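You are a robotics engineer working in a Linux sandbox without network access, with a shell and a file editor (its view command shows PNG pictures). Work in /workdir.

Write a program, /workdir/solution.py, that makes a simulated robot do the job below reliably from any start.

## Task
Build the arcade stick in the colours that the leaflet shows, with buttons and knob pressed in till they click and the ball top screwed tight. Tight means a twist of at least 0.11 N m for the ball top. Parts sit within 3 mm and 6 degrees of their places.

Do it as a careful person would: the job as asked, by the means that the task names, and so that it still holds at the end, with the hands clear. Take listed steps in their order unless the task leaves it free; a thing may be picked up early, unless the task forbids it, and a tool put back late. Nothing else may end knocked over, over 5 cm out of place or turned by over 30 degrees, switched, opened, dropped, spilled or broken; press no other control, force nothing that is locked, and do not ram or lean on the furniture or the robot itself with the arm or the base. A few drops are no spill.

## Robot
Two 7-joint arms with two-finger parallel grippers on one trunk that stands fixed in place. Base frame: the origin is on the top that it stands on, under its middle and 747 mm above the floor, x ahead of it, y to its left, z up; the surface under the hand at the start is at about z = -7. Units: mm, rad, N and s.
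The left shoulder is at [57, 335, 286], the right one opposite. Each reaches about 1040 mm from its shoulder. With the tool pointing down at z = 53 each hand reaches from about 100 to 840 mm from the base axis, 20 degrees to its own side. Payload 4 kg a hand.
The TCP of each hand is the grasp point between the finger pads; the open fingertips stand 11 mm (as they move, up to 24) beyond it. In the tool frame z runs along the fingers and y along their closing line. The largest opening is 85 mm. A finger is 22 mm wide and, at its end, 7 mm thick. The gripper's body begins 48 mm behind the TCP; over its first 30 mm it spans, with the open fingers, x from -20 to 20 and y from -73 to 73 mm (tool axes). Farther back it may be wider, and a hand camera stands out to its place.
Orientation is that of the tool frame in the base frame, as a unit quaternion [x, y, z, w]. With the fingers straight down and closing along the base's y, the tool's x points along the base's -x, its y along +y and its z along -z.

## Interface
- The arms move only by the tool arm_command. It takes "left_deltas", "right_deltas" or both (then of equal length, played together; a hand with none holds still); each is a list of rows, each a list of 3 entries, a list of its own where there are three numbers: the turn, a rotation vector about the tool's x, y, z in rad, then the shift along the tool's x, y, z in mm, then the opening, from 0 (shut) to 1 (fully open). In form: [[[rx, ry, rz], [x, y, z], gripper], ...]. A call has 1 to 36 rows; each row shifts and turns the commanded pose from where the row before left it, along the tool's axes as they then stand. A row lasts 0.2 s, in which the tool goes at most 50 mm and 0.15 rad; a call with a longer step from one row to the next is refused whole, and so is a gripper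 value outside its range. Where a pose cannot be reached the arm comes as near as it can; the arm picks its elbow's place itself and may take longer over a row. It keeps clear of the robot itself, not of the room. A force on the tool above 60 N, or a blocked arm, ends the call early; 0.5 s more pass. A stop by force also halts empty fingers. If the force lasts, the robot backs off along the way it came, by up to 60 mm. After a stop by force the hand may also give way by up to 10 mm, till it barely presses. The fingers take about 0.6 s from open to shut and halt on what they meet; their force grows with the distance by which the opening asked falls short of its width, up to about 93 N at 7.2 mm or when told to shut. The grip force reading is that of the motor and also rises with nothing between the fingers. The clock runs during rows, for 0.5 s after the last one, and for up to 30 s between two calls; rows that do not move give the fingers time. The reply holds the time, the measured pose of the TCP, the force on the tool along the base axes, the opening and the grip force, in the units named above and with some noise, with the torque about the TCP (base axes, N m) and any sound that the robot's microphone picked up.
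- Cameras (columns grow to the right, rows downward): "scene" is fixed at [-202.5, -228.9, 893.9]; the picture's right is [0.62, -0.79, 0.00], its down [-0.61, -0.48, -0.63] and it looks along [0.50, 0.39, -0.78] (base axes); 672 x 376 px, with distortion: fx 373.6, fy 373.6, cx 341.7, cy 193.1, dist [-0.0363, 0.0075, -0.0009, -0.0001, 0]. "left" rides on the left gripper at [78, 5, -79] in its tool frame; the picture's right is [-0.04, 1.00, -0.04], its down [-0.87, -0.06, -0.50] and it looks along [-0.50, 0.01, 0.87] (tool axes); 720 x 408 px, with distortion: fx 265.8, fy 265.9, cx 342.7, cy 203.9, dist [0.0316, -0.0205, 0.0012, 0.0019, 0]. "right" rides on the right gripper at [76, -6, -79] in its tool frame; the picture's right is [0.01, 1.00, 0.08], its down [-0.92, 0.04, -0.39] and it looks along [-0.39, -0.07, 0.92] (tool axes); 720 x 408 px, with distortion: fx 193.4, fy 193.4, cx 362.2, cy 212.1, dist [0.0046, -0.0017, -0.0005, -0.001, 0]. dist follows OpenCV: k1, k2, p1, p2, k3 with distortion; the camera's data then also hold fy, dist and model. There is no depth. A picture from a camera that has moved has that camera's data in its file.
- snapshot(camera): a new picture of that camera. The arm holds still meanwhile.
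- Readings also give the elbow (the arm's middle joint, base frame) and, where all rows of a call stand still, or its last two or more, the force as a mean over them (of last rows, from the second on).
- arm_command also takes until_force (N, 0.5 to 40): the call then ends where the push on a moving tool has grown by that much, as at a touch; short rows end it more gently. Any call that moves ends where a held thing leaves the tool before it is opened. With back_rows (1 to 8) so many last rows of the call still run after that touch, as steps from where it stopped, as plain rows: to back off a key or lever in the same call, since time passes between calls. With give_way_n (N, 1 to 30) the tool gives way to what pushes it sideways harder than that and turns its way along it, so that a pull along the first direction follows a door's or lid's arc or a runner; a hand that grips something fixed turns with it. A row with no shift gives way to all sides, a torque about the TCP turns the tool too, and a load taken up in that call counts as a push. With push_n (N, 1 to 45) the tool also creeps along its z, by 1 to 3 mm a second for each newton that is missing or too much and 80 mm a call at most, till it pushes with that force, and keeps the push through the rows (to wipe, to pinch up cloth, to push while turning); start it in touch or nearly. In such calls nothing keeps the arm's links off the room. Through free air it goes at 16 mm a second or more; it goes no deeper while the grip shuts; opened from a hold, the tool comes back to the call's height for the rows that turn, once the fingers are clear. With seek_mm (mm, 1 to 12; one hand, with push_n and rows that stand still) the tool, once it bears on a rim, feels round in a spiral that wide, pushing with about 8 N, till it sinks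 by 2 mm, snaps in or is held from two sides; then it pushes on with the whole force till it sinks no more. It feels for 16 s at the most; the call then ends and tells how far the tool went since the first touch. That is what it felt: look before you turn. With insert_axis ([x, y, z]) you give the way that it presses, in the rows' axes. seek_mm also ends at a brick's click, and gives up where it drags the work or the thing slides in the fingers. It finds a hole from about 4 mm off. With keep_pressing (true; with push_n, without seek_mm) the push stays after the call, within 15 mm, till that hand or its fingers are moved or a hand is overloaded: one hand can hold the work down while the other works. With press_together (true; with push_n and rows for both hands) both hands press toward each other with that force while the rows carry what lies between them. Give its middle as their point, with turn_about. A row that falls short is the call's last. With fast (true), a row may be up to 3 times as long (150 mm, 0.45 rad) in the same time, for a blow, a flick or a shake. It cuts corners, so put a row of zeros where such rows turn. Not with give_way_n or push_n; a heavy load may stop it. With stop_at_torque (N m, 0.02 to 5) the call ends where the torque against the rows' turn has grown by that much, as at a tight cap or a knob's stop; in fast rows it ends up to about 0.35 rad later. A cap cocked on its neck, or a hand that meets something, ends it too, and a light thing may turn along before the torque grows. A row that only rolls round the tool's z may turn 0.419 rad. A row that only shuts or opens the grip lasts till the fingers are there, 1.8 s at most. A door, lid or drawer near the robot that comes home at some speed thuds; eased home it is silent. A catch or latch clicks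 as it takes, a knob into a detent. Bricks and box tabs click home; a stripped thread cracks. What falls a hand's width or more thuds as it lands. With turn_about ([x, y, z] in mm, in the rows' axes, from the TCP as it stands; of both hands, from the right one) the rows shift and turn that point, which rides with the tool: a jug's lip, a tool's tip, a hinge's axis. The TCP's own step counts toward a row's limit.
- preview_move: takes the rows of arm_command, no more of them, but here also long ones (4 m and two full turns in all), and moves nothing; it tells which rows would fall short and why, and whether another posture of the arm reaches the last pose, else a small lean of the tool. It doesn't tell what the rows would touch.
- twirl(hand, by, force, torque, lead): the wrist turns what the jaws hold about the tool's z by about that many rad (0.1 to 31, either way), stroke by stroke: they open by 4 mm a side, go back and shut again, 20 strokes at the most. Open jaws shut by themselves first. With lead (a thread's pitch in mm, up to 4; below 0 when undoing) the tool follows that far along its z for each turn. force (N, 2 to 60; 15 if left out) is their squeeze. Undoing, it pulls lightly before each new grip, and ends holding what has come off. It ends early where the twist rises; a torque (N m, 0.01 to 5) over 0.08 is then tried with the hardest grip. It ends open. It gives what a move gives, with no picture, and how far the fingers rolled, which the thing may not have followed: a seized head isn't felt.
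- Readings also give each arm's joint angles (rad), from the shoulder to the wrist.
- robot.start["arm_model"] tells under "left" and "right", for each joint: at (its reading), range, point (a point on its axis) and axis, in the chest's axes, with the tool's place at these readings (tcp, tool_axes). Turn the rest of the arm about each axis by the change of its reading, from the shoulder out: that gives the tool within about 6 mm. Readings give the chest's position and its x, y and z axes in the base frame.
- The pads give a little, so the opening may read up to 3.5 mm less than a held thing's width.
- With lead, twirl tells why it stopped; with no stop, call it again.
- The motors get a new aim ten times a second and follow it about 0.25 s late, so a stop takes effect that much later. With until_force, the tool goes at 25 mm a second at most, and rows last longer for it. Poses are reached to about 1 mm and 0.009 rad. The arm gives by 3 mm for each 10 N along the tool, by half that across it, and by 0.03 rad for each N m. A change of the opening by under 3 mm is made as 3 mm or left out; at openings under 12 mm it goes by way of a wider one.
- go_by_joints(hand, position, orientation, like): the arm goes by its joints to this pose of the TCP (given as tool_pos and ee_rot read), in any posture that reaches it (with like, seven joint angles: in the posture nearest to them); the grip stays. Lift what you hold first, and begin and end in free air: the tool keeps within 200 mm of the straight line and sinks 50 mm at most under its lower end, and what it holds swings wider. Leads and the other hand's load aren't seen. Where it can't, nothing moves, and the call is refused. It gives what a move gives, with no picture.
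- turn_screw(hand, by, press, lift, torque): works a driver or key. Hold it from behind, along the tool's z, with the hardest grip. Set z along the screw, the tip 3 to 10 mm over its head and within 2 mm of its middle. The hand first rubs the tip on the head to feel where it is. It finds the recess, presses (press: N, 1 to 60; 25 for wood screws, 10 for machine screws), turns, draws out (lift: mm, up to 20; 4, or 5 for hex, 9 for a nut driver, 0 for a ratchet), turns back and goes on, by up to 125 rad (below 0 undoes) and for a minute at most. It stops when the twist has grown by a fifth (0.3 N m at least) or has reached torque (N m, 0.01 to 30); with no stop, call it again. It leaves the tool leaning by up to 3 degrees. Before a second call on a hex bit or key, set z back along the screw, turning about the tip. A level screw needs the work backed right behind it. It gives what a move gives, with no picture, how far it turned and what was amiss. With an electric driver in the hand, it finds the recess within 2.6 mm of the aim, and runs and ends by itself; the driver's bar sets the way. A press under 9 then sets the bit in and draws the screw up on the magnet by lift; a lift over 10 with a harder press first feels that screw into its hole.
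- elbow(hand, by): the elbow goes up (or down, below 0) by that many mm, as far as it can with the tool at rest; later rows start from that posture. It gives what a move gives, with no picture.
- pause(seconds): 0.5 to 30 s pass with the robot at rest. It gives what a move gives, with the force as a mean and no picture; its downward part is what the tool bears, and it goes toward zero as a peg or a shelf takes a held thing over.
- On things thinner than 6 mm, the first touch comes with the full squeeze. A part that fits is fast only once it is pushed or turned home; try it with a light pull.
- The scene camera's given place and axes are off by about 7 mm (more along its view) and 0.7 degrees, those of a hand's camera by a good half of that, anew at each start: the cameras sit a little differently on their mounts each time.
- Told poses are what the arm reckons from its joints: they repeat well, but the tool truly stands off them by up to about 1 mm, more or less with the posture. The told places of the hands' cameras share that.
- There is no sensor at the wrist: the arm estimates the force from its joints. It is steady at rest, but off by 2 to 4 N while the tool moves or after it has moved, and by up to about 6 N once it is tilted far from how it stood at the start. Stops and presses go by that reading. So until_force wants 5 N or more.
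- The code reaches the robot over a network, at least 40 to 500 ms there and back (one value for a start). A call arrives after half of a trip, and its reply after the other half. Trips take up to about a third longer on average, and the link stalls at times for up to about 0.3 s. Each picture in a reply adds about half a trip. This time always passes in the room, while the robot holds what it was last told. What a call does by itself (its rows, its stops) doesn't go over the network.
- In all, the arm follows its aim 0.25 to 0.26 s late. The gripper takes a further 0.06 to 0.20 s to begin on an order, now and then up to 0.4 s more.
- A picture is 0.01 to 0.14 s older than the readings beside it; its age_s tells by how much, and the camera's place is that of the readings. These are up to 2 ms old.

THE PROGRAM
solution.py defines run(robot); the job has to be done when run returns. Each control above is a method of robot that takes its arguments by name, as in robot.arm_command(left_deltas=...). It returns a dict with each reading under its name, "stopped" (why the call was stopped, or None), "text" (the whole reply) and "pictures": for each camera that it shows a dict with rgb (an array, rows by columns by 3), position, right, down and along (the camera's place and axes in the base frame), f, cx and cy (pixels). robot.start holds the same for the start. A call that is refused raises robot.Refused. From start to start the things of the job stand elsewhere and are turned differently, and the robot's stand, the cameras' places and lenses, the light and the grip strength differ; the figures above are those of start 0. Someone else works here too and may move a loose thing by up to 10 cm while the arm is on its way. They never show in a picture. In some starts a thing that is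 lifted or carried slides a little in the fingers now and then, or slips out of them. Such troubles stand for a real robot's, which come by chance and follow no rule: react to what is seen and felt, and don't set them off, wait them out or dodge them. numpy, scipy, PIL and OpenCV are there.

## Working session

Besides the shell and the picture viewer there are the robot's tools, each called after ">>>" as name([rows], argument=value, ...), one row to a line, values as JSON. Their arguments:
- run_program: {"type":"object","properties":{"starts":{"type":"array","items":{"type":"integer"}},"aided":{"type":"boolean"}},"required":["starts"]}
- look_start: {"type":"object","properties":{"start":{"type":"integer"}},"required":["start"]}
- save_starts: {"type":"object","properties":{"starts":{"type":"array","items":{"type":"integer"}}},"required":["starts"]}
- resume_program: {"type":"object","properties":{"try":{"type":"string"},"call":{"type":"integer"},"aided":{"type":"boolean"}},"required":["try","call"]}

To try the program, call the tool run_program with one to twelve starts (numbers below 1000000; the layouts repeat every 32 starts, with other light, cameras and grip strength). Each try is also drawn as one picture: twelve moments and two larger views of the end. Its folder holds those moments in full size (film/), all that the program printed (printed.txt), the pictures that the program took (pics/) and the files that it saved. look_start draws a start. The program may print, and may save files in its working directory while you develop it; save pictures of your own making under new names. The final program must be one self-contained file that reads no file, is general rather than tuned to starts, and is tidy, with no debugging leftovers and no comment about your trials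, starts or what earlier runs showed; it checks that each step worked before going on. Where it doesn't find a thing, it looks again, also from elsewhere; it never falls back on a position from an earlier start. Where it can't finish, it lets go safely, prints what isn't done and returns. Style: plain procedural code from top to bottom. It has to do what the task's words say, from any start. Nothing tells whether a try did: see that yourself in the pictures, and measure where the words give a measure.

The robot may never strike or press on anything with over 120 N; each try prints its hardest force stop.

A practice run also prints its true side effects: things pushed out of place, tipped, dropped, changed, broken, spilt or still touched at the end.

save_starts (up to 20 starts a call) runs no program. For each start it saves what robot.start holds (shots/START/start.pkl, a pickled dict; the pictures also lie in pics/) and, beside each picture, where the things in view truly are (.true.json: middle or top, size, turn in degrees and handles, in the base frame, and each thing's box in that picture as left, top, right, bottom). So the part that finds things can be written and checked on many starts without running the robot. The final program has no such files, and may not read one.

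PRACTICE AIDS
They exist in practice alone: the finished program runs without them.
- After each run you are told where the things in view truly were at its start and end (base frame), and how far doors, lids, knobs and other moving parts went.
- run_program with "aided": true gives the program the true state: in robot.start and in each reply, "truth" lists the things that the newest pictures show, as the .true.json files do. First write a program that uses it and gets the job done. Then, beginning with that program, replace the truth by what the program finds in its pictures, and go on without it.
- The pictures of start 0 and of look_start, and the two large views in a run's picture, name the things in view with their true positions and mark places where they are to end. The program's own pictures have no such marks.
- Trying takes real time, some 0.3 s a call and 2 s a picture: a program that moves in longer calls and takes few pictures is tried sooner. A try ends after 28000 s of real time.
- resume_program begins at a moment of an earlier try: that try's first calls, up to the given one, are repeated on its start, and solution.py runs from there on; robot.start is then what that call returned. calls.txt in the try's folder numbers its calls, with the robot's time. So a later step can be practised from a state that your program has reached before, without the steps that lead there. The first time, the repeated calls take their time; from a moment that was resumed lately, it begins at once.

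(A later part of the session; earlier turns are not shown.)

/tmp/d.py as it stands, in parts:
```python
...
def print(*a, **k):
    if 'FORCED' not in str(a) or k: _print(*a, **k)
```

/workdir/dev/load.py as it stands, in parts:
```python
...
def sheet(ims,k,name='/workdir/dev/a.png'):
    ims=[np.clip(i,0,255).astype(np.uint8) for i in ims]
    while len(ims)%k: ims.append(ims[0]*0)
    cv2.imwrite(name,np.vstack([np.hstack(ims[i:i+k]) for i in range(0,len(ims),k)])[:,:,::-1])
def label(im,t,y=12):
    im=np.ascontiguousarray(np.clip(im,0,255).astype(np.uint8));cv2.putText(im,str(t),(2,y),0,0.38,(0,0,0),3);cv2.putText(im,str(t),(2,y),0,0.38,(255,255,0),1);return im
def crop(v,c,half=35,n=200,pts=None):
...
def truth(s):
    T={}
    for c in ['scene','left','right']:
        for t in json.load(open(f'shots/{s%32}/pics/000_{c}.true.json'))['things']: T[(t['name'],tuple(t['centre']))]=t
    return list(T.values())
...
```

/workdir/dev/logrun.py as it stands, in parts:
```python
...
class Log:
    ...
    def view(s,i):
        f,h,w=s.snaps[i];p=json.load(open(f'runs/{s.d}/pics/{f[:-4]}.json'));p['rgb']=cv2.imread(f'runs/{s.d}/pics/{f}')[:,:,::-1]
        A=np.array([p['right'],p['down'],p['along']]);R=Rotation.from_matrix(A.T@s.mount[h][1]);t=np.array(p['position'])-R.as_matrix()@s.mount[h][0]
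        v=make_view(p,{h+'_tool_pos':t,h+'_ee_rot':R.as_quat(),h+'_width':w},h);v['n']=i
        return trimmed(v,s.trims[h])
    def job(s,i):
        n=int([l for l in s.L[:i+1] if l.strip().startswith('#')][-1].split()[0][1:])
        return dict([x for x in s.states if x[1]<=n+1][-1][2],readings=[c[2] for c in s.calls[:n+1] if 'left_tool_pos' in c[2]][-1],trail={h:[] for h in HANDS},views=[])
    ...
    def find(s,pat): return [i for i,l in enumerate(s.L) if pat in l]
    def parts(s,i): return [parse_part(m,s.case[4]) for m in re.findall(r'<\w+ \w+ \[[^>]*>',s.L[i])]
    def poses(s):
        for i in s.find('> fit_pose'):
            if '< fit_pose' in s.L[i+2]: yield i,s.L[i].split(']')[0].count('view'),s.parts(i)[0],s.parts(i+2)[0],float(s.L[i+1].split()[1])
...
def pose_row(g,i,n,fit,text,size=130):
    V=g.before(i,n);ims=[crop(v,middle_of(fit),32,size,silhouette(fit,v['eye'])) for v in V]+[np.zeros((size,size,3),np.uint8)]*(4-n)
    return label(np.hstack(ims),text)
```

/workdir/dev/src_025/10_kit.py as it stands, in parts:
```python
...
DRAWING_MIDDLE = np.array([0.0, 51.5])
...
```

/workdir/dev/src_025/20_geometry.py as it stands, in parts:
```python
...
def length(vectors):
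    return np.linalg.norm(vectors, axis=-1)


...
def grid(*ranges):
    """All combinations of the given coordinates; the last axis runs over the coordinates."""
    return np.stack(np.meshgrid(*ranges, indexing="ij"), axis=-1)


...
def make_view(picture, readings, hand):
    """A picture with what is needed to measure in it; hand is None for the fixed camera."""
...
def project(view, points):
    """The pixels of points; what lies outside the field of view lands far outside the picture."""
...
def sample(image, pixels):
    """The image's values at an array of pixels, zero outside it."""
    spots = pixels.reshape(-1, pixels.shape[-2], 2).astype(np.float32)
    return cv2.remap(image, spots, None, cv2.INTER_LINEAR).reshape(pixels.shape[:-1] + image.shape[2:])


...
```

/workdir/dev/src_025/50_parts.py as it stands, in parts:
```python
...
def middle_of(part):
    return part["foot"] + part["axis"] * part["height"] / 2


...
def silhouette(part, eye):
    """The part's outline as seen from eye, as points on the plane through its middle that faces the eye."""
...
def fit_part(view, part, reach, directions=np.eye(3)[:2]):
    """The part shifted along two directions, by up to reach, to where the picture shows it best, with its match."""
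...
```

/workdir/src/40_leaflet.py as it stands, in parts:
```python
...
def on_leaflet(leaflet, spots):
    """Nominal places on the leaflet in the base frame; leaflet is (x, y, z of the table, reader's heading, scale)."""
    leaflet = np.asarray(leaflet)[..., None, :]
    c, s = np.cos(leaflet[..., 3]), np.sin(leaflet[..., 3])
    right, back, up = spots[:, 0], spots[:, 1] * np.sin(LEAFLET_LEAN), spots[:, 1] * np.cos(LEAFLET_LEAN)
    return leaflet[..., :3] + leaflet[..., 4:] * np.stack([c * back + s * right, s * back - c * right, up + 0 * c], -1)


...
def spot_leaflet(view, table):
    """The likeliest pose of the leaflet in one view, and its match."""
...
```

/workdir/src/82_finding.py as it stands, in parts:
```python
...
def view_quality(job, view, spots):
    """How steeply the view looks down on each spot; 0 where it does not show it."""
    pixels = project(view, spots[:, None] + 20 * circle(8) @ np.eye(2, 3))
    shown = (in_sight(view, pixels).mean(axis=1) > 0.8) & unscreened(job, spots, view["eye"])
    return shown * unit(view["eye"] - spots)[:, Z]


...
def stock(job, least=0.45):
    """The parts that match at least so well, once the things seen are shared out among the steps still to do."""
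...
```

```bash
cd /workdir && cat dev/logrun.py; cat dev/load.py; ls runs/025_start200 runs/025_start200/film
```

```text
import re
def nums(s): return np.array([float(x) for x in re.findall(r'-?\d+\.?\d*(?:e-?\d+)?',s)])
def parse_part(s,scale,floor=-np.inf):
    m=re.match(r'<(\w+) (\w+) \[([^\]]*)\] (-?[\d.]+)(?: tilt (-?\d+) az (-?\d+))?>',s)
    p=new_part(m[1],m[2],scale,nums(m[3]),floor);p['match']=float(m[4])
    if m[5]: t,a=np.radians([float(m[5]),float(m[6])]);p['axis']=np.array([np.sin(t)*np.cos(a),np.sin(t)*np.sin(a),np.cos(t)])
    return p
class Log:
    def __init__(s,d):
        s.d=d;s.L=open(f'runs/{d}/log.txt').read().split('\n');st=int(d.split('start')[1])
        P=sorted((p for p in os.listdir(f'runs/{d}/pics') if p.endswith('.png') and not p.startswith('000_')),key=lambda p:int(p.split('_')[0]))
        s.snaps={};s.trims={};k=0;w={'l':85,'r':85};s.pos={}
        for i,l in enumerate(s.L):
            t=l.split()
            if len(t)>2 and t[0][0]=='#':
                if t[1]=='snap':
                    if k<len(P): assert t[2] in P[k]; s.snaps[i]=(P[k],t[2],w[t[2][0]])
                    k+=1
                elif 'w' in t: w[t[2]]=float(t[t.index('w')+1])
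            if '> calibrate_camera' in l: h=t[-1]
            if '< calibrate ' in l: x=nums(l);s.case=x[:5];s.trims[h]=x[5:11]
        
        if os.path.exists(f'runs/{d}/rec.pkl') and not d.startswith('016'): s.calls,s.states=pickle.load(open(f'runs/{d}/rec.pkl','rb'));S=s.calls[0][2]
        else: S=pickle.load(open(f'shots/{st}/start.pkl','rb'))
        s.S=S;s.mount={}
        for h in HANDS:
            v=make_view(S['pictures'][h],S,h);t,R=v['tool'];s.mount[h]=((v['eye']-t)@R,v['axes']@R)
        s.table=s.case[2]-50*s.case[4]
    def view(s,i):
        f,h,w=s.snaps[i];p=json.load(open(f'runs/{s.d}/pics/{f[:-4]}.json'));p['rgb']=cv2.imread(f'runs/{s.d}/pics/{f}')[:,:,::-1]
        A=np.array([p['right'],p['down'],p['along']]);R=Rotation.from_matrix(A.T@s.mount[h][1]);t=np.array(p['position'])-R.as_matrix()@s.mount[h][0]
        v=make_view(p,{h+'_tool_pos':t,h+'_ee_rot':R.as_quat(),h+'_width':w},h);v['n']=i
        return trimmed(v,s.trims[h])
    def job(s,i):
        n=int([l for l in s.L[:i+1] if l.strip().startswith('#')][-1].split()[0][1:])
        return dict([x for x in s.states if x[1]<=n+1][-1][2],readings=[c[2] for c in s.calls[:n+1] if 'left_tool_pos' in c[2]][-1],trail={h:[] for h in HANDS},views=[])
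    def before(s,i,n): return [s.view(j) for j in [j for j in s.snaps if j<i][-n:]]
    def find(s,pat): return [i for i,l in enumerate(s.L) if pat in l]
    def parts(s,i): return [parse_part(m,s.case[4]) for m in re.findall(r'<\w+ \w+ \[[^>]*>',s.L[i])]
    def poses(s):
        for i in s.find('> fit_pose'):
            if '< fit_pose' in s.L[i+2]: yield i,s.L[i].split(']')[0].count('view'),s.parts(i)[0],s.parts(i+2)[0],float(s.L[i+1].split()[1])
    def step(s,i): return re.search(r'place=(\w+)',s.L[[j for j in s.find('> do_step') if j<i][-1]])[1]
def pose_row(g,i,n,fit,text,size=130):
    V=g.before(i,n);ims=[crop(v,middle_of(fit),32,size,silhouette(fit,v['eye'])) for v in V]+[np.zeros((size,size,3),np.uint8)]*(4-n)
    return label(np.hstack(ims),text)
import glob,pickle,json,time,sys,os
os.chdir('/workdir')
for _f in sorted(glob.glob('/workdir/src/[0-9]*.py')): exec(compile(open(_f).read(),_f,'exec'))
np.set_printoptions(precision=2,suppress=True,linewidth=170)
def sheet(ims,k,name='/workdir/dev/a.png'):
    ims=[np.clip(i,0,255).astype(np.uint8) for i in ims]
    while len(ims)%k: ims.append(ims[0]*0)
    cv2.imwrite(name,np.vstack([np.hstack(ims[i:i+k]) for i in range(0,len(ims),k)])[:,:,::-1])
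def label(im,t,y=12):
    im=np.ascontiguousarray(np.clip(im,0,255).astype(np.uint8));cv2.putText(im,str(t),(2,y),0,0.38,(0,0,0),3);cv2.putText(im,str(t),(2,y),0,0.38,(255,255,0),1);return im
def crop(v,c,half=35,n=200,pts=None):
    c=np.array(c,float);D=length(c-v['eye']);d=unit(c-v['eye']);r=unit(np.cross(d,UP));u=np.cross(r,d)
    a,b=np.meshgrid(np.linspace(-half,half,n),np.linspace(half,-half,n))
    im=sample(v['rgb'],project(v,c+a[...,None]*r+b[...,None]*u)).astype(np.uint8)
    if pts is not None:
        for q in pts.reshape(-1,3)-v['eye']:
            x,y=round((n-1)/2*(1+q@r/(q@d)*D/half)),round((n-1)/2*(1-q@u/(q@d)*D/half))
            if 0<=x<n and 0<=y<n: im[y,x]=(0,255,255)
    return im
def old_view(p,w=85):
    h=p['hand'];t,R=p['tool']
    return make_view(p,{h+'_tool_pos':t,h+'_ee_rot':Rotation.from_matrix(R).as_quat(),h+'_width':w},h)
def start_views(s):
    st=pickle.load(open(f'shots/{s}/start.pkl','rb'))
    return [make_view(st['pictures'][h],st,h if h!='scene' else None) for h in ['left','right','scene']]
def truth(s):
    T={}
    for c in ['scene','left','right']:
        for t in json.load(open(f'shots/{s%32}/pics/000_{c}.true.json'))['things']: T[(t['name'],tuple(t['centre']))]=t
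    return list(T.values())
def load_run(d):
    calls,states=pickle.load(open(f'runs/{d}/rec.pkl','rb'))
    st=calls[0][2]; last=st; job=states[-1][2]; V=[]
    for n,(name,k,r) in enumerate(calls):
        if 'left_tool_pos' in r: last=r
        for h,p in (r.get('pictures') or {}).items():
            v=make_view(p,last,h if h!='scene' else None); v['n']=n; v['readings']=last
            V.append(trimmed(v,job['trims'][h]) if h!='scene' else v)
    job=dict(job,views=V,readings=last,calls=calls,states=states)
    return job
def state_at(job,n):
    return dict(job,**[s for s in job['states'] if s[1]<=n+1][-1][2],readings=[c[2] for c in job['calls'][:n+1] if 'left_tool_pos' in c[2]][-1])
def view_at(job,n): return [v for v in job['views'] if v['n']==n][0]
def mosaic(job,step=2.2):
    P=grid(np.arange(750,-150,-step),np.arange(800,-800,-step),[job['table']+10])[:,:,0]
    best=np.zeros(P.shape[:2]);im=np.zeros(P.shape)
    for v in job['views'][3:]:
        px=project(v,P);w=in_sight(v,px)*unit(v['eye']-P)[...,2];m=w>best;im[m]=sample(v['rgb'],px)[m];best=np.maximum(best,w)
    return im
runs/025_start200:
calls.txt
film
film.png
log.txt
pics
poses.pkl
printed.txt
rec.pkl
solution.py

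runs/025_start200/film:
00_0s.png
01_53s.png
02_108s.png
03_162s.png
04_244s.png
05_345s.png
06_537s.png
07_743s.png
08_915s.png
09_1078s.png
10_1333s.png
11_1530s.png
```

```bash
cd /workdir; for s in 200 205 213 215 221; do echo == $s; grep -B9 -m1 "did not close" runs/025_start$s/log.txt | cut -c1-210; grep -m1 "< search" runs/025_start$s/log.txt; done
```

```text
== 200
    #88 go_by l  [363.6, 541.5, 337.1] F [0.5, -0.1, 0.9] w 85.1 T -0.04 t 268.8  
    #89 go_by l  [443.5, 185.7, 313.2] F [0.6, -1.4, 1.4] w 85.1 T 0.07 t 272.2  
    #90 go_by l  [169.9, -102.7, 285.3] F [0.4, -1.4, 0.0] w 85.1 T -0.02 t 275.6  
    #91 go_by l  [204.6, -241.7, 131.6] F [0.9, -0.6, 0.2] w 85.1 T 0.29 t 279.8  
    > pick {hand=left cost=1.29 pitch=0.00 heading=-0.23 part=<orange small [ 205.23 -241.55  -4.65] 0.77> width=25.57 shallow=0.00 sighted=True}
      #92 snap left
      #93 arm_c l  [204.5, -241.2, 61.7] F [0.2, -1.8, 0.3] w 37.6 T -0.05 t 282.3  
      #94 arm_c l {until_force=8} [204.8, -240.7, 31.9] F [0.6, -1.4, 1.0] w 37.6 T 0.02 t 284.4  
      #95 arm_c l  [204.8, -240.6, 32.0] F [0.7, -1.3, 1.1] w 18.5 T 0.02 t 285.7  
      !! pick Setback('the fingers did not close on the part')
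  < search <orange small [ 263.82 -322.13  -4.18] 0.65>
== 205
      #176 go_by l  [60.0, 662.9, 356.2] F [0.0, 0.3, 0.4] w 85.3 T -0.04 t 337.6  
    #177 go_by r  [412.3, -529.6, 290.7] F [-0.1, -0.2, 0.2] w 84.8 T 0.02 t 341.2  
    #178 go_by r  [468.7, -102.7, 213.0] F [-0.3, 0.1, 0.8] w 84.8 T -0.08 t 344.8  
    #179 go_by r  [94.4, 186.7, 129.1] F [1.8, 0.8, 0.1] w 84.8 T -0.04 t 348.5  
    > pick {hand=right cost=1.79 pitch=0.00 heading=-1.01 part=<black small [ 94.49 186.74 -8.45] 0.87> width=26.65 shallow=0.00 sighted=True}
      #180 snap right
      #181 arm_c r  [94.5, 187.3, 58.8] F [0.3, -1.0, 0.2] w 38.4 T 0.1 t 349.9  
      #182 arm_c r {until_force=8} [94.2, 186.3, 28.9] F [-0.4, -0.4, 0.5] w 38.4 T 0.13 t 351.8  
      #183 arm_c r  [94.3, 186.1, 28.6] F [-0.4, -0.5, 0.4] w 19.6 T 0.13 t 352.8  
      !! pick Setback('the fingers did not close on the part')
  < search <black small [138.56 244.74 -8.45] 0.76>
== 213
    #164 go_by r  [360.4, -548.3, 335.9] F [-1.8, 1.0, 0.2] w 85.3 T -0.01 t 355.7  
    #165 go_by r  [449.8, -203.2, 312.5] F [0.3, 0.0, -0.3] w 85.3 T -0.03 t 358.7  
    #166 go_by r  [196.5, 94.7, 285.3] F [0.0, 0.0, -0.3] w 85.3 T 0.01 t 361.8  
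    #167 go_by r  [275.1, 340.8, 136.8] F [0.6, 0.4, -1.2] w 85.3 T -0.11 t 364.5  
    > pick {hand=right cost=1.37 pitch=0.14 heading=1.29 part=<orange small [275.77 341.97 -1.24] 0.72> width=28.16 shallow=0.00 sighted=True}
      #168 snap right
      #169 arm_c r  [275.5, 341.3, 66.8] F [0.5, 0.4, 0.3] w 40.3 T -0.03 t 366.2  
      #170 arm_c r {until_force=8} [275.3, 341.7, 37.1] F [0.8, 0.1, 0.8] w 40.3 T 0.03 t 368.1  
      #171 arm_c r  [275.3, 341.7, 37.6] F [1.7, -0.3, 0.1] w 21.6 T 0.06 t 369.3  
      !! pick Setback('the fingers did not close on the part')
  < search <orange small [220.63 339.47 -2.31] 0.65>
== 215
    #82 arm_c l  [434.1, 74.1, 136.0] F [-1.1, -1.2, -1.6] w 85.1 T 0.03 t 206.6  
> do_step {place=1 colour=black shape=small}
  > bring {place=1 colour=black shape=small} [<black small [358.46 446.33 -6.12] 0.93>, <black small [348.92 335.07 -6.12] 0.93>, <black small [ 255.23 -302.23  -6.12] 0.93>, <black small [ 191.7 -207.84  -6.12
    #83 go_by l  [255.3, -302.2, 131.2] F [-0.8, -0.7, -0.8] w 85.1 T 0.11 t 211.0  
    > pick {hand=left cost=0.13 pitch=0.00 heading=-1.60 part=<black small [ 255.23 -302.23  -6.12] 0.93> width=26.96 shallow=0.00 sighted=True}
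      #84 snap left
      #85 arm_c l  [256.0, -301.5, 62.2] F [-0.1, -0.5, -0.3] w 38.9 T 0.02 t 212.8  
      #86 arm_c l {until_force=8} [255.3, -301.2, 30.7] F [-0.5, 0.4, -0.5] w 38.9 T 0.11 t 214.9  
      #87 arm_c l  [255.3, -301.2, 30.7] F [-0.3, 0.3, -0.4] w 20.0 T 0.1 t 216.2  
      !! pick Setback('the fingers did not close on the part')
  < search <black small [ 267.2 -211.77  -5.99] 0.94>
== 221
    #169 arm_c l  [354.9, 27.8, 130.8] F [0.4, 1.0, -1.9] w 85.2 T -0.12 t 344.8  
> do_step {place=4 colour=black shape=small}
  > bring {place=4 colour=black shape=small} [<black small [ 44.05 -186.9  -7.97] 0.89>]
    #170 go_by l  [44.2, -187.5, 128.1] F [0.5, 1.0, -0.5] w 85.2 T -0.01 t 350.7  
    > pick {hand=left cost=1.06 pitch=0.00 heading=2.07 part=<black small [ 44.05 -186.9  -7.97] 0.89> width=25.59 shallow=0.00 sighted=True}
      #171 snap left
      #172 arm_c l  [43.1, -186.1, 58.6] F [-0.1, 0.3, 0.7] w 37.5 T 0.12 t 352.7  
      #173 arm_c l {until_force=8} [44.4, -186.2, 28.4] F [-0.3, 1.1, 0.7] w 37.2 T -0.08 t 354.7  
      #174 arm_c l  [44.5, -186.2, 28.6] F [-0.3, 1.2, 0.7] w 18.5 T -0.08 t 355.8  
      !! pick Setback('the fingers did not close on the part')
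  < search <black small [ 19.24 -253.02  -7.51] 0.90>
```

View /workdir/runs/025_start213/film.png

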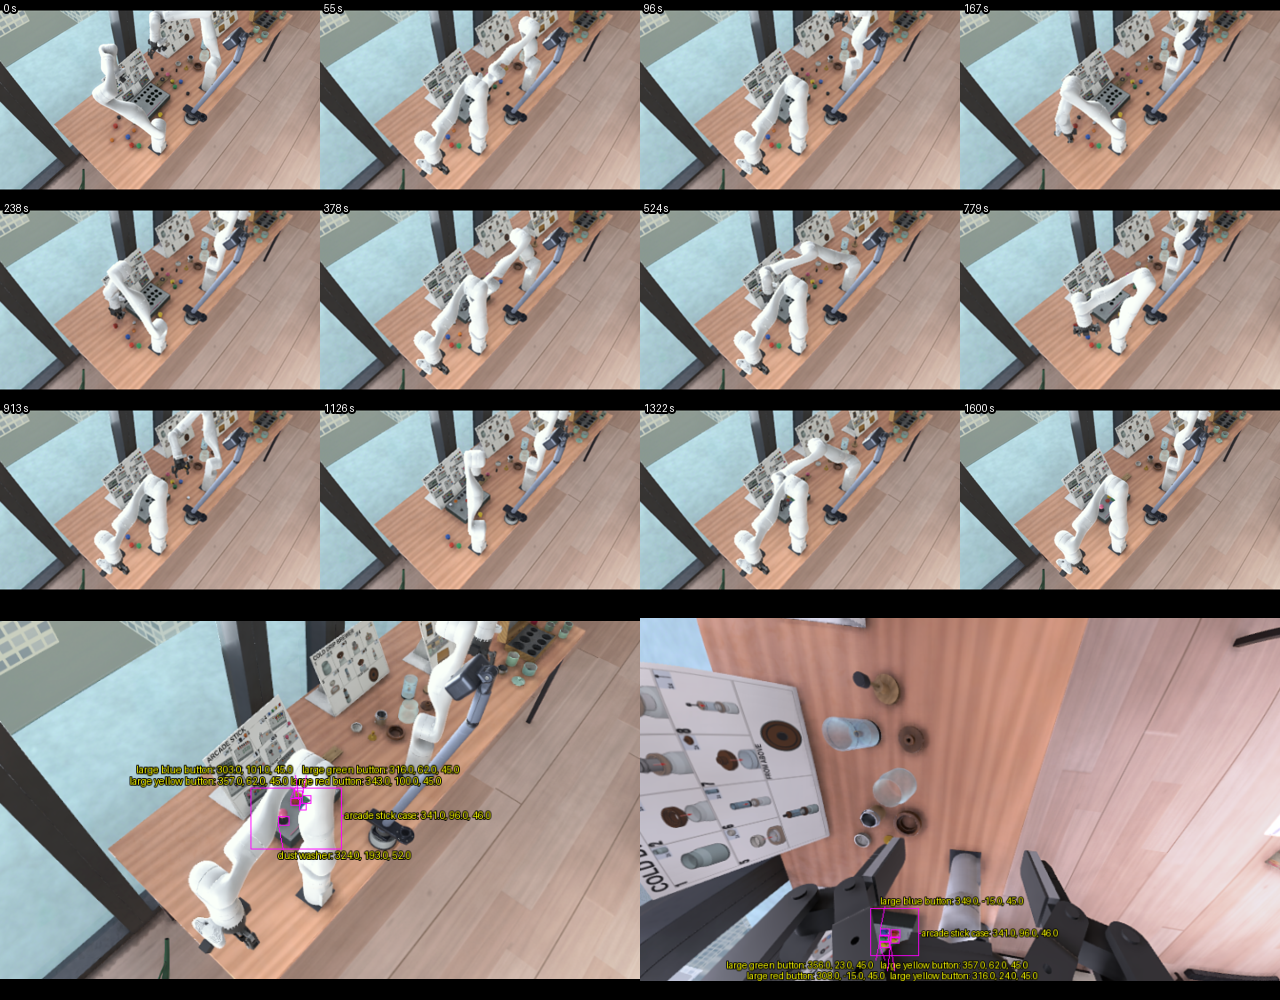

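```bash
cd /workdir && cat > dev/verify.py <<'EOF'
"""verify.py RUN: leaflet drawing next to last pictures of the case, for each try"""
exec(open('/workdir/dev/load.py').read())
def raw(d,f):
    p=json.load(open(f'{d}/pics/{f[:-4]}.json'));p['rgb']=cv2.imread(f'{d}/pics/{f}')[:,:,::-1]
    v=make_view(p,None,None);v['rgb']=p['rgb'].astype(np.float32);return v
rows=[]
for d in sorted(glob.glob(f'runs/{sys.argv[1]}*')):
    P=sorted((p for p in os.listdir(f'{d}/pics') if p.endswith('.png') and not p.startswith('000_')),key=lambda p:int(p.split('_')[0]))
    J=[json.load(open(f'{d}/pics/{p[:-4]}.json')) for p in P[:45]]
    cand=sorted(range(len(J)),key=lambda i:-np.array(J[i]['down'])[2])[:1]
    cand=sorted(range(len(J)),key=lambda i:np.array(J[i]['down'])[2])[:3]
    fits=[(spot_leaflet(raw(d,P[i]),-5),i) for i in cand]
    fits=[f for f in fits if f[0][0] is not None]
    (lf,m),i=max(fits,key=lambda f:f[0][1]-length(np.array(J[f[1]]['position'])-f[0][0][:3])/2000)
    v=raw(d,P[i]);sp=grid(np.linspace(42,-42,150),np.linspace(-62,62,220))[...,::-1].reshape(-1,2)+DRAWING_MIDDLE
    ims=[label(sample(v['rgb'],project(v,on_leaflet(lf,sp)).reshape(150,220,2)),d[5:])]
    best=None
    for f in P[-3:]:
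        v=raw(d,f);h,w=v['rgb'].shape[:2]
        ims.append(cv2.resize(v['rgb'][:int(h*.85),int(w*.12):int(w*.88)],(236,150),interpolation=cv2.INTER_AREA))
    rows.append(np.hstack(ims))
for k in range(0,len(rows),6): sheet(rows[k:k+6],1,'/workdir/dev/%s.png'%'abc'[k//6])
EOF
time python3 dev/verify.py 025
```

```text
real	0m21.762s
user	0m18.893s
sys	0m2.575s
```

```bash
cd /workdir && awk '/do_step .place=knob/{f=1} f{print NR": "$0; n++} n>50{exit}' runs/025_start213/log.txt | cut -c1-200 | grep -v "go_by" | head -44; echo; awk '/do_step .place=knob/{f=1} f{print NR": "$0; n++} n>12{exit}' runs/025_start205/log.txt | cut -c1-200
```

```text
331: > do_step {place=knob colour=grey shape=knob}
332:   > bring {place=knob colour=grey shape=knob} [<grey knob [314.62 294.17  6.76] 0.76>]
334:     > pick {hand=right cost=0.53 pitch=0.00 heading=1.29 part=<grey knob [314.62 294.17  6.76] 0.76> width=22.94 shallow=0.00 sighted=True}
335:       #210 snap right
336:       #211 arm_c r  [315.0, 296.4, 67.0] F [0.7, -0.3, 1.6] w 34.9 T 0.07 t 472.2  
337:       #212 arm_c r {until_force=8} [315.2, 296.8, 37.4] F [0.1, 1.2, -0.5] w 34.9 T 0.07 t 474.1  
338:       #213 arm_c r  [315.2, 296.8, 37.7] F [0.1, 1.1, -0.5] w 22.9 T 0.1 t 475.4  
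339:       #214 arm_c r  [315.4, 296.6, 137.4] F [-0.2, -0.1, -0.8] w 22.9 T 0.01 t 477.1  
340:     > put_in right {place=knob colour=grey shape=knob} 0.00
342:       #216 snap right
343:       > follow_case view
344:       < follow_case True
345:       > insert right {place=knob colour=grey shape=knob}
346:         #217 arm_c r {until_force=8} [414.2, 214.6, 103.1] F [0.8, -0.2, 3.4] w 22.9 T 0.12 t 487.0  
347:         #218 arm_c r {until_force=7} [414.0, 214.7, 103.1] F [1.1, 0.0, -0.6] w 22.9 T 0.06 t 488.8  stopped in row 6 (right hand): TOUCH
348:         #219 arm_c r {push_n=7 seek_mm=3 insert_axis=[0.00, 0.00, 1.00]} [414.9, 209.1, 92.8] F [0.7, -0.4, -0.1] w 22.9 T -0.15 t 497.3  stopped in row 1 (right hand): it sank and bears again, o
349:       < insert False
350:       #220 arm_c r  [414.8, 209.1, 144.9] F [0.7, 1.1, -1.4] w 22.9 T 0.02 t 498.3  
352:       #222 snap right
353:       > follow_case view
354:       < follow_case True
355:       > insert right {place=knob colour=grey shape=knob}
356:         #223 arm_c r {until_force=8} [413.6, 215.6, 102.8] F [-0.2, -0.7, 4.0] w 22.9 T 0.01 t 501.3  
357:         #224 arm_c r {until_force=7} [413.6, 216.0, 102.7] F [0.1, -1.2, 1.5] w 22.9 T 0.02 t 503.2  stopped in row 6 (right hand): TOUCH
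358:         #225 arm_c r {push_n=7 seek_mm=3 insert_axis=[0.00, -0.00, 1.00]} [415.9, 209.8, 92.6] F [-1.1, 2.3, 0.7] w 22.9 T 0.01 t 510.4  stopped in row 1 (right hand): it sank and bears again, or
359:       < insert False
360:       #226 arm_c r  [415.5, 209.3, 145.0] F [0.8, 0.4, -1.2] w 22.9 T -0.15 t 511.5  
362:       #228 snap right
363:       > follow_case view
364:       < follow_case True
365:       > insert right {place=knob colour=grey shape=knob}
366:         #229 arm_c r {until_force=8} [413.5, 215.1, 102.4] F [-0.9, -0.9, 3.1] w 22.9 T 0.02 t 514.5  
367:         #230 arm_c r {until_force=7} [413.7, 215.6, 102.3] F [-0.5, -0.2, -0.4] w 22.9 T -0.02 t 516.4  stopped in row 6 (right hand): TOUCH
368:         #231 arm_c r {push_n=7 seek_mm=3 insert_axis=[0.00, 0.00, 1.00]} [415.4, 210.7, 94.5] F [-0.6, 2.2, 1.6] w 22.9 T 0.13 t 523.8  stopped in row 1 (right hand): it sank and bears again, or 
369:       < insert False
370:       #232 arm_c r  [415.4, 210.8, 146.5] F [0.2, 1.3, -2.0] w 22.9 T 0.15 t 524.8  
371:       !! put_in Setback('the part did not go into its seat')
372:     !! bring Setback('the part did not go into its seat')
373:   > back_off 
374:     #233 arm_c r  [415.5, 210.8, 169.2] F [0.1, 0.7, -1.2] w 22.9 T -0.06 t 525.8  
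375:     > set_down right
378:       #236 arm_c r {until_force=8} [98.6, 155.0, 31.1] F [0.7, 0.1, 0.8] w 22.9 T 0.1 t 546.0  
379:       #237 arm_c r {until_force=5} [98.7, 155.0, 31.1] F [0.4, -0.1, 0.9] w 22.9 T 0.11 t 547.2  stopped in row 3 (right hand): TOUCH
380:       #238 arm_c r  [98.7, 155.0, 31.0] F [0.3, 0.0, 0.2] w 30.9 T 0.12 t 548.8  

389: > do_step {place=knob colour=grey shape=knob}
390:   > bring {place=knob colour=grey shape=knob} [<grey knob [106.49 367.78 -8.45] 0.47>]
391:     !! bring Setback('no arm can get there')
392:   > back_off 
393:     #267 arm_c r  [373.9, 54.9, 131.2] F [1.3, -0.2, 0.1] w 85.3 T 0.0 t 541.1  
394:     #268 arm_c r  [373.9, 54.6, 161.0] F [-1.0, -0.1, -2.5] w 85.3 T -0.06 t 542.2  
395:     #269 arm_c r  [374.0, 54.6, 160.5] F [-1.0, -0.2, -2.5] w 85.3 T -0.07 t 543.1  
396:   > search {place=knob colour=grey shape=knob}
397:     > suspects list15 {place=knob colour=grey shape=knob} list11[<red large [262.  484.75 -8.45] 0.84>, <blue large [464.54 159.34 -8.45] 0.83>, <green large [413.03 590.85 -8.45] 0.81>]
398:     < suspects list5[<grey knob [372.29 287.16 47.76] 0.28 tilt 90 az 0>, <grey knob [511.04 -36.59  6.41] 0.25 tilt 90 az 0>, <grey knob [227.92 22.3  45.76] 0.25 tilt 90 az 90>]
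399:     > close_views <grey knob [372.29 287.16 47.76] 0.28 tilt 90 az 0>
400:       > park right
401:         #270 go_by r  [461.4, -473.5, 270.1] F [0.8, -1.1, -0.3] w 85.3 T -0.05 t 576.1  
```

View /workdir/dev/a.png

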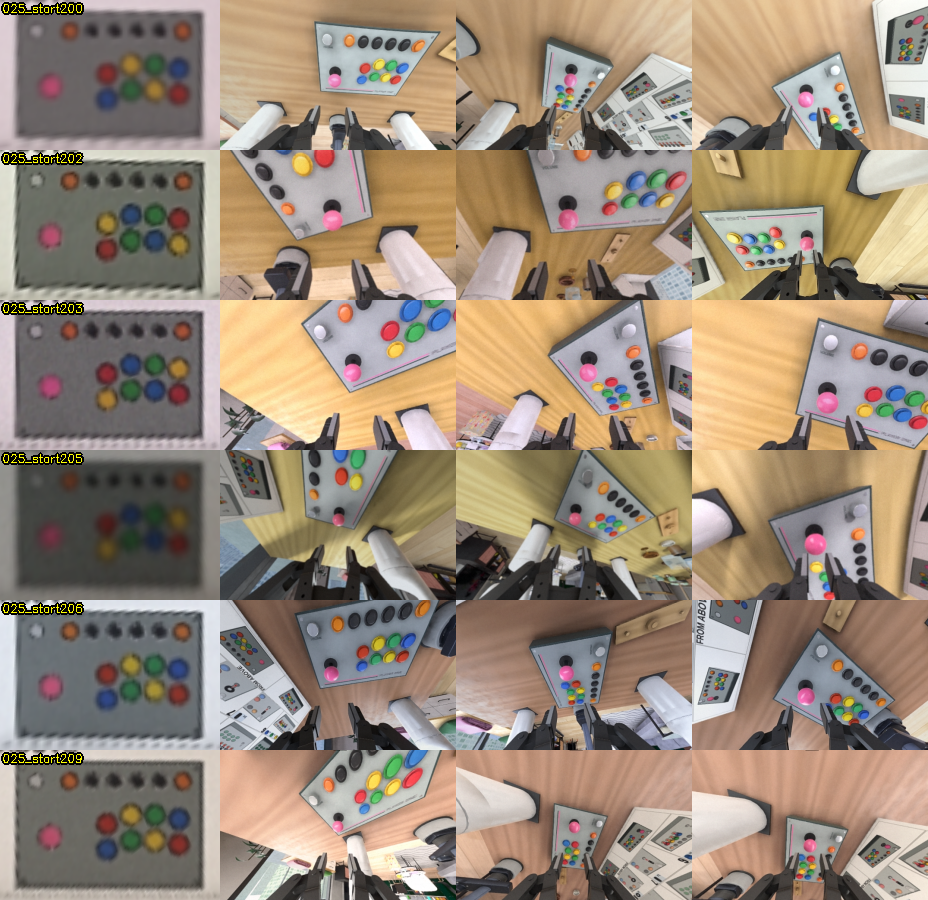

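View /workdir/dev/b.png

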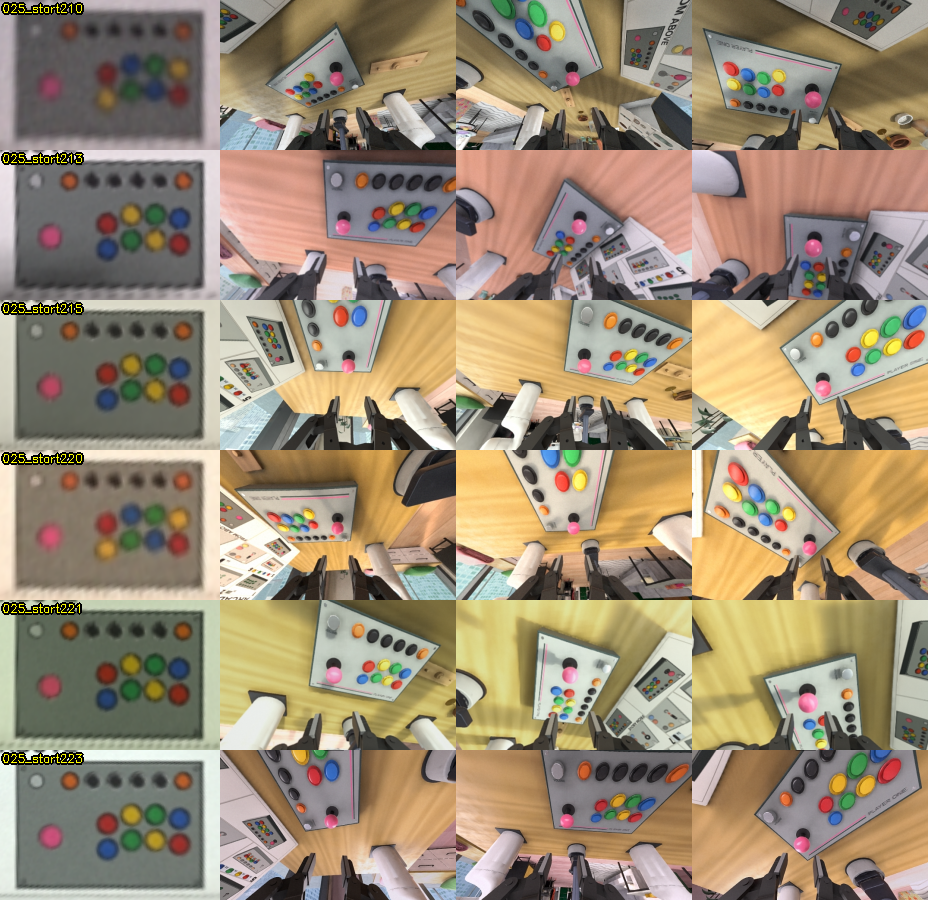

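```bash
cd /workdir && cat > dev/t.py <<'EOF'
exec(open('dev/load.py').read())
H={'large':14,'small':12,'knob':9,'sleeve':14.5,'ball':16.75}
for s in range(32):
    T=truth(s);case=[t for t in T if 'case' in t['name']]
    L=[t['centre'][2] for t in T if 'large' in t['name']]
    tab=np.median(L)-14
    W=[t['centre'] for t in T if 'washer' in t['name']]
    for t in T:
        for k,h in H.items():
            if k in t['name'] and t['centre'][2]-h-tab>3: print(s,t['name'],t['centre'],round(t['centre'][2]-h-tab,1),W)
print(set(t['name'] for s in range(32) for t in truth(s)))
EOF
python3 dev/t.py; grep -h "> pick" runs/017*/log.txt runs/024*/log.txt runs/025*/log.txt | wc -l
cat > dev/t.py <<'EOF'
exec(open('dev/load.py').read()); exec(open('dev/logrun.py').read())
for d in sorted(glob.glob('runs/017*')+glob.glob('runs/024*')+glob.glob('runs/025*')):
    g=Log(d[5:]);job=g.job(g.find('> do_step')[0])
    S=stock(job);W=[p['foot'] for p in S if p['shape']=='washer']
    print(d[5:],len(S),'low',[(p['shape'],round(p['match'],2)) for p in S if p['match']<0.66],'rack',[(p['shape'],p['foot'].round(),round(length((p['foot']-W[0])[:2]))) for p in S if p['shape']!='washer' and p['foot'][2]>job['table']+4])
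EOF
python3 dev/t.py
```

```text
25 shaft sleeve [290.0, -60.0, 17.0] 7.5 [[334.0, -6.0, 16.0]]
{'small orange button', 'large blue button', 'large green button', 'shaft sleeve', 'large yellow button', 'small black button', 'arcade stick case', 'large red button', 'dust washer', 'volume knob'}
664
017_start103 18 low [] rack []
017_start111 18 low [('knob', np.float64(0.65))] rack []
017_start129 18 low [('knob', np.float64(0.65))] rack []
017_start143 18 low [] rack []
017_start145 17 low [] rack []
017_start146 18 low [] rack []
017_start148 18 low [('small', np.float64(0.6))] rack []
017_start149 18 low [] rack [('ball', array([ 392., -228.,    7.]), 68)]
017_start154 18 low [] rack []
017_start155 18 low [] rack []
017_start97 18 low [] rack []
017_start98 18 low [] rack []
024_start40 18 low [] rack []
024_start42 18 low [('small', np.float64(0.61)), ('small', np.float64(0.57))] rack []
024_start45 18 low [] rack []
024_start46 18 low [] rack []
024_start48 18 low [] rack []
024_start50 18 low [] rack []
024_start51 18 low [] rack []
024_start53 18 low [] rack [('ball', array([ 392., -229.,    7.]), 69)]
024_start54 17 low [('small', np.float64(0.63))] rack []
024_start56 18 low [] rack []
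025_start200 18 low [] rack []
025_start202 18 low [] rack []
025_start203 18 low [] rack []
025_start205 17 low [('small', np.float64(0.64)), ('small', np.float64(0.6))] rack []
025_start206 18 low [] rack []
025_start209 18 low [('knob', np.float64(0.65))] rack []
025_start210 18 low [] rack []
025_start213 18 low [] rack [('ball', array([ 392., -228.,    7.]), 69)]
025_start215 18 low [] rack []
025_start220 18 low [('small', np.float64(0.59))] rack []
025_start221 18 low [] rack []
025_start223 18 low [] rack []
```

```bash
cd /workdir && sed -n 389,540p runs/025_start205/log.txt | grep -v "go_by\|snap\|follow_case\|park" | cut -c1-220 | head -50
```

```text
> do_step {place=knob colour=grey shape=knob}
  > bring {place=knob colour=grey shape=knob} [<grey knob [106.49 367.78 -8.45] 0.47>]
    !! bring Setback('no arm can get there')
  > back_off 
    #267 arm_c r  [373.9, 54.9, 131.2] F [1.3, -0.2, 0.1] w 85.3 T 0.0 t 541.1  
    #268 arm_c r  [373.9, 54.6, 161.0] F [-1.0, -0.1, -2.5] w 85.3 T -0.06 t 542.2  
    #269 arm_c r  [374.0, 54.6, 160.5] F [-1.0, -0.2, -2.5] w 85.3 T -0.07 t 543.1  
  > search {place=knob colour=grey shape=knob}
    > suspects list15 {place=knob colour=grey shape=knob} list11[<red large [262.  484.75 -8.45] 0.84>, <blue large [464.54 159.34 -8.45] 0.83>, <green large [413.03 590.85 -8.45] 0.81>]
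    < suspects list5[<grey knob [372.29 287.16 47.76] 0.28 tilt 90 az 0>, <grey knob [511.04 -36.59  6.41] 0.25 tilt 90 az 0>, <grey knob [227.92 22.3  45.76] 0.25 tilt 90 az 90>]
    > close_views <grey knob [372.29 287.16 47.76] 0.28 tilt 90 az 0>
    < close_views [view, view, view, view]
    > fit_pose [view, view, view, view] <grey knob [372.29 287.16 47.76] 0.28 tilt 90 az 0> [0. 0. 0.]
    JUDGED 0.29
    < fit_pose <grey knob [381.6 285.86 31.99] 0.40 tilt 56 az 100>
    > close_views <grey knob [511.04 -36.59  6.41] 0.25 tilt 90 az 0>
    < close_views []
    > take_stock [view, view, view, view]
    > suspects [view, view, view, view] {place=knob colour=grey shape=knob} list12[<red large [262.  484.75 -8.45] 0.84>, <blue large [464.54 159.34 -8.45] 0.83>, <green large [413.03 590.85 -8.45] 0.81>]
    < suspects [<grey knob [471.27 220.9 -10.45] 0.38>, <grey knob [520.64 -47.36 -1.59] 0.22 tilt 90 az 90>]
    > close_views <grey knob [471.27 220.9 -10.45] 0.38>
    < close_views [view, view, view, view]
    > fit_pose [view, view, view, view] <grey knob [471.27 220.9 -10.45] 0.38> [0. 0. 0.]
    JUDGED 0.18
    < fit_pose <grey knob [465.79 214.71 -19.43] 0.48 tilt 32 az -130>
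    > close_views <grey knob [520.64 -47.36 -1.59] 0.22 tilt 90 az 90>
    < close_views []
    > survey 340 0.70
    < survey list10
    > take_stock list10
    > suspects list10 {place=knob colour=grey shape=knob} list13[<red large [262.  484.75 -8.45] 0.84>, <blue large [464.54 159.34 -8.45] 0.83>, <green large [413.03 590.85 -8.45] 0.81>]
    < suspects [<grey knob [471.34 223.04 -6.45] 0.44>, <grey knob [ 353.84 -295.21  6.41] 0.23 tilt 90 az 90>, <grey knob [522.59 -42.71 -1.59] 0.23 tilt 90 az 90>, <grey knob [ 378.74 -294.4   6.41] 0.21 tilt 90 az 90>
    > close_views <grey knob [471.34 223.04 -6.45] 0.44>
    < close_views [view, view, view, view]
    > fit_pose [view, view, view, view] <grey knob [471.34 223.04 -6.45] 0.44> [0. 0. 0.]
    JUDGED 0.49
    < fit_pose <grey knob [471.34 219.89 -8.78] 0.56>
  < search <grey knob [471.34 219.89 -8.78] 0.49>
  > bring {place=knob colour=grey shape=knob} [<grey knob [471.34 219.89 -8.78] 0.49>]
    > pick {hand=right cost=2.58 pitch=0.14 heading=0.82 part=<grey knob [471.34 219.89 -8.78] 0.49> width=21.71 shallow=0.00 sighted=True}
      #341 arm_c r  [465.9, 214.6, 51.3] F [0.6, -0.8, 0.7] w 33.6 T -0.09 t 767.1  
      #342 arm_c r {until_force=8} [465.0, 213.6, 20.1] F [0.0, -0.8, -1.1] w 33.6 T 0.11 t 769.0  
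      #343 arm_c r  [465.4, 213.3, 20.5] F [-0.2, -0.4, -1.4] w 21.6 T 0.09 t 770.0  
      #344 arm_c r  [465.8, 213.0, 121.5] F [1.0, -1.0, -0.3] w 21.6 T -0.05 t 771.7  
    > put_in right {place=knob colour=grey shape=knob} 0.14
      > insert right {place=knob colour=grey shape=knob}
        #347 arm_c r {until_force=8} [361.7, 282.8, 88.4] F [0.1, -1.2, -0.4] w 21.6 T -0.07 t 780.3  
```

```bash
cd /workdir && cat > dev/t.py <<'EOF'
exec(open('dev/load.py').read()); exec(open('dev/logrun.py').read())
g=Log('025_start205');rows=[]
for i,n,a,b,j in g.poses():
    if a['shape']=='knob': rows.append(pose_row(g,i,n,b,f'205 {i} {j}',160))
i=g.find('< search <grey')[0];p=g.parts(i)[0];k=[j for j in g.snaps if j>i][0];v=g.view(k);f=fit_part(v,p,7);print(f['foot'],f['match'])
V=[g.view(j) for j in g.snaps if j<g.find('> calibrate_camera')[0]];job=g.job(i)
q=[view_quality(job,w,middle_of(f)[None])[0] for w in V];print(np.round(q,2))
B=[V[j] for j in np.argsort(q)[::-1][:3]]
rows.append(np.hstack([label(crop(w,middle_of(f),32,160,silhouette(f,w['eye'])),w['hand']+' %.2f'%fit_part(w,f,8)['match']) for w in [v]+B]))
g=Log('025_start213')
for i,n,a,b,j in g.poses():
    if a['shape']=='knob': rows.append(pose_row(g,i,n,b,f'213 {i} {j}',160))
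sheet(rows,2)
EOF
python3 dev/t.py; sed -n 380,640p runs/025_start213/log.txt | grep -v "go_by\|snap\|follow_case\|park\|close_views\|> fit_pose\|> susp\|arm_c" | cut -c1-200 | head -50
```

```text
[466.74 214.69  -8.78] 0.6702867201479777
[0.   0.95 0.94 0.   0.69 0.   0.   0.   0.7  0.  ]
  > search {place=knob colour=grey shape=knob}
    > take_stock [view, view, view]
    < suspects [<grey knob [ 86.87 153.03  0.76] 0.49>]
    JUDGED 0.44
    < fit_pose <grey knob [ 78.6 156.24 10.28] 0.60 tilt 90 az -20>
    > take_stock [view, view, view, view]
    < suspects []
    > survey 340 0.70
    < survey list10
    > take_stock list10
    < suspects list6[<grey knob [ 390.11 -397.42  4.76] 0.32>, <grey knob [429.55 222.24 62.37] 0.30 tilt 90 az 90>, <grey knob [ 483.92 -144.01  10.23] 0.22 tilt 90 az 90>]
    JUDGED 0.32
    < fit_pose <grey knob [ 393.05 -383.82  8.59] 0.44 tilt 44 az -59>
    JUDGED 0.25
    < fit_pose <grey knob [431.  240.17 51.57] 0.34 tilt 90 az -90>
    > survey 440 -0.90
    < survey list10
    > take_stock list10
    < suspects [<grey knob [ 400.61 -403.38  4.76] 0.31>, <grey knob [479.79 247.34  4.23] 0.23 tilt 90 az 90>, <grey knob [251.24 -49.64 58.37] 0.23 tilt 90 az 90>, <grey knob [ 505.02 -152.41  16.23
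    JUDGED 0.33
    < fit_pose <grey knob [ 398.07 -396.23  9.26] 0.49 tilt 44 az -40>
  < search <grey knob [ 78.6 156.24 10.28] 0.44 tilt 90 az -20>
  > bring {place=knob colour=grey shape=knob} [<grey knob [ 78.6 156.24 10.28] 0.44 tilt 90 az -20>]
    > pick {hand=right cost=0.12 pitch=-0.42 heading=-0.35 part=<grey knob [ 78.6 156.24 10.28] 0.44 tilt 90 az -20> width=22.94 shallow=0.00 sighted=True}
  < bring False
  > back_off 
    > set_down right
  > search {place=knob colour=grey shape=knob}
    > take_stock [view, view, view]
    < suspects list5[<grey knob [ 121.81 -140.2   0.76] 0.68>, <grey knob [329.55 86.29 64.37] 0.34 tilt 90 az 45>, <grey knob [240.55 -40.83 60.37] 0.29 tilt 90 az 0>]
    JUDGED 0.67
    < fit_pose <grey knob [ 122.51 -140.2  -1.11] 0.76>
  < search <grey knob [ 122.51 -140.2  -1.11] 0.67>
  > bring {place=knob colour=grey shape=knob} [<grey knob [ 122.51 -140.2  -1.11] 0.67>]
    > pick {hand=left cost=0.13 pitch=0.00 heading=-1.33 part=<grey knob [ 122.51 -140.2  -1.11] 0.67> width=22.94 shallow=0.00 sighted=True}
```

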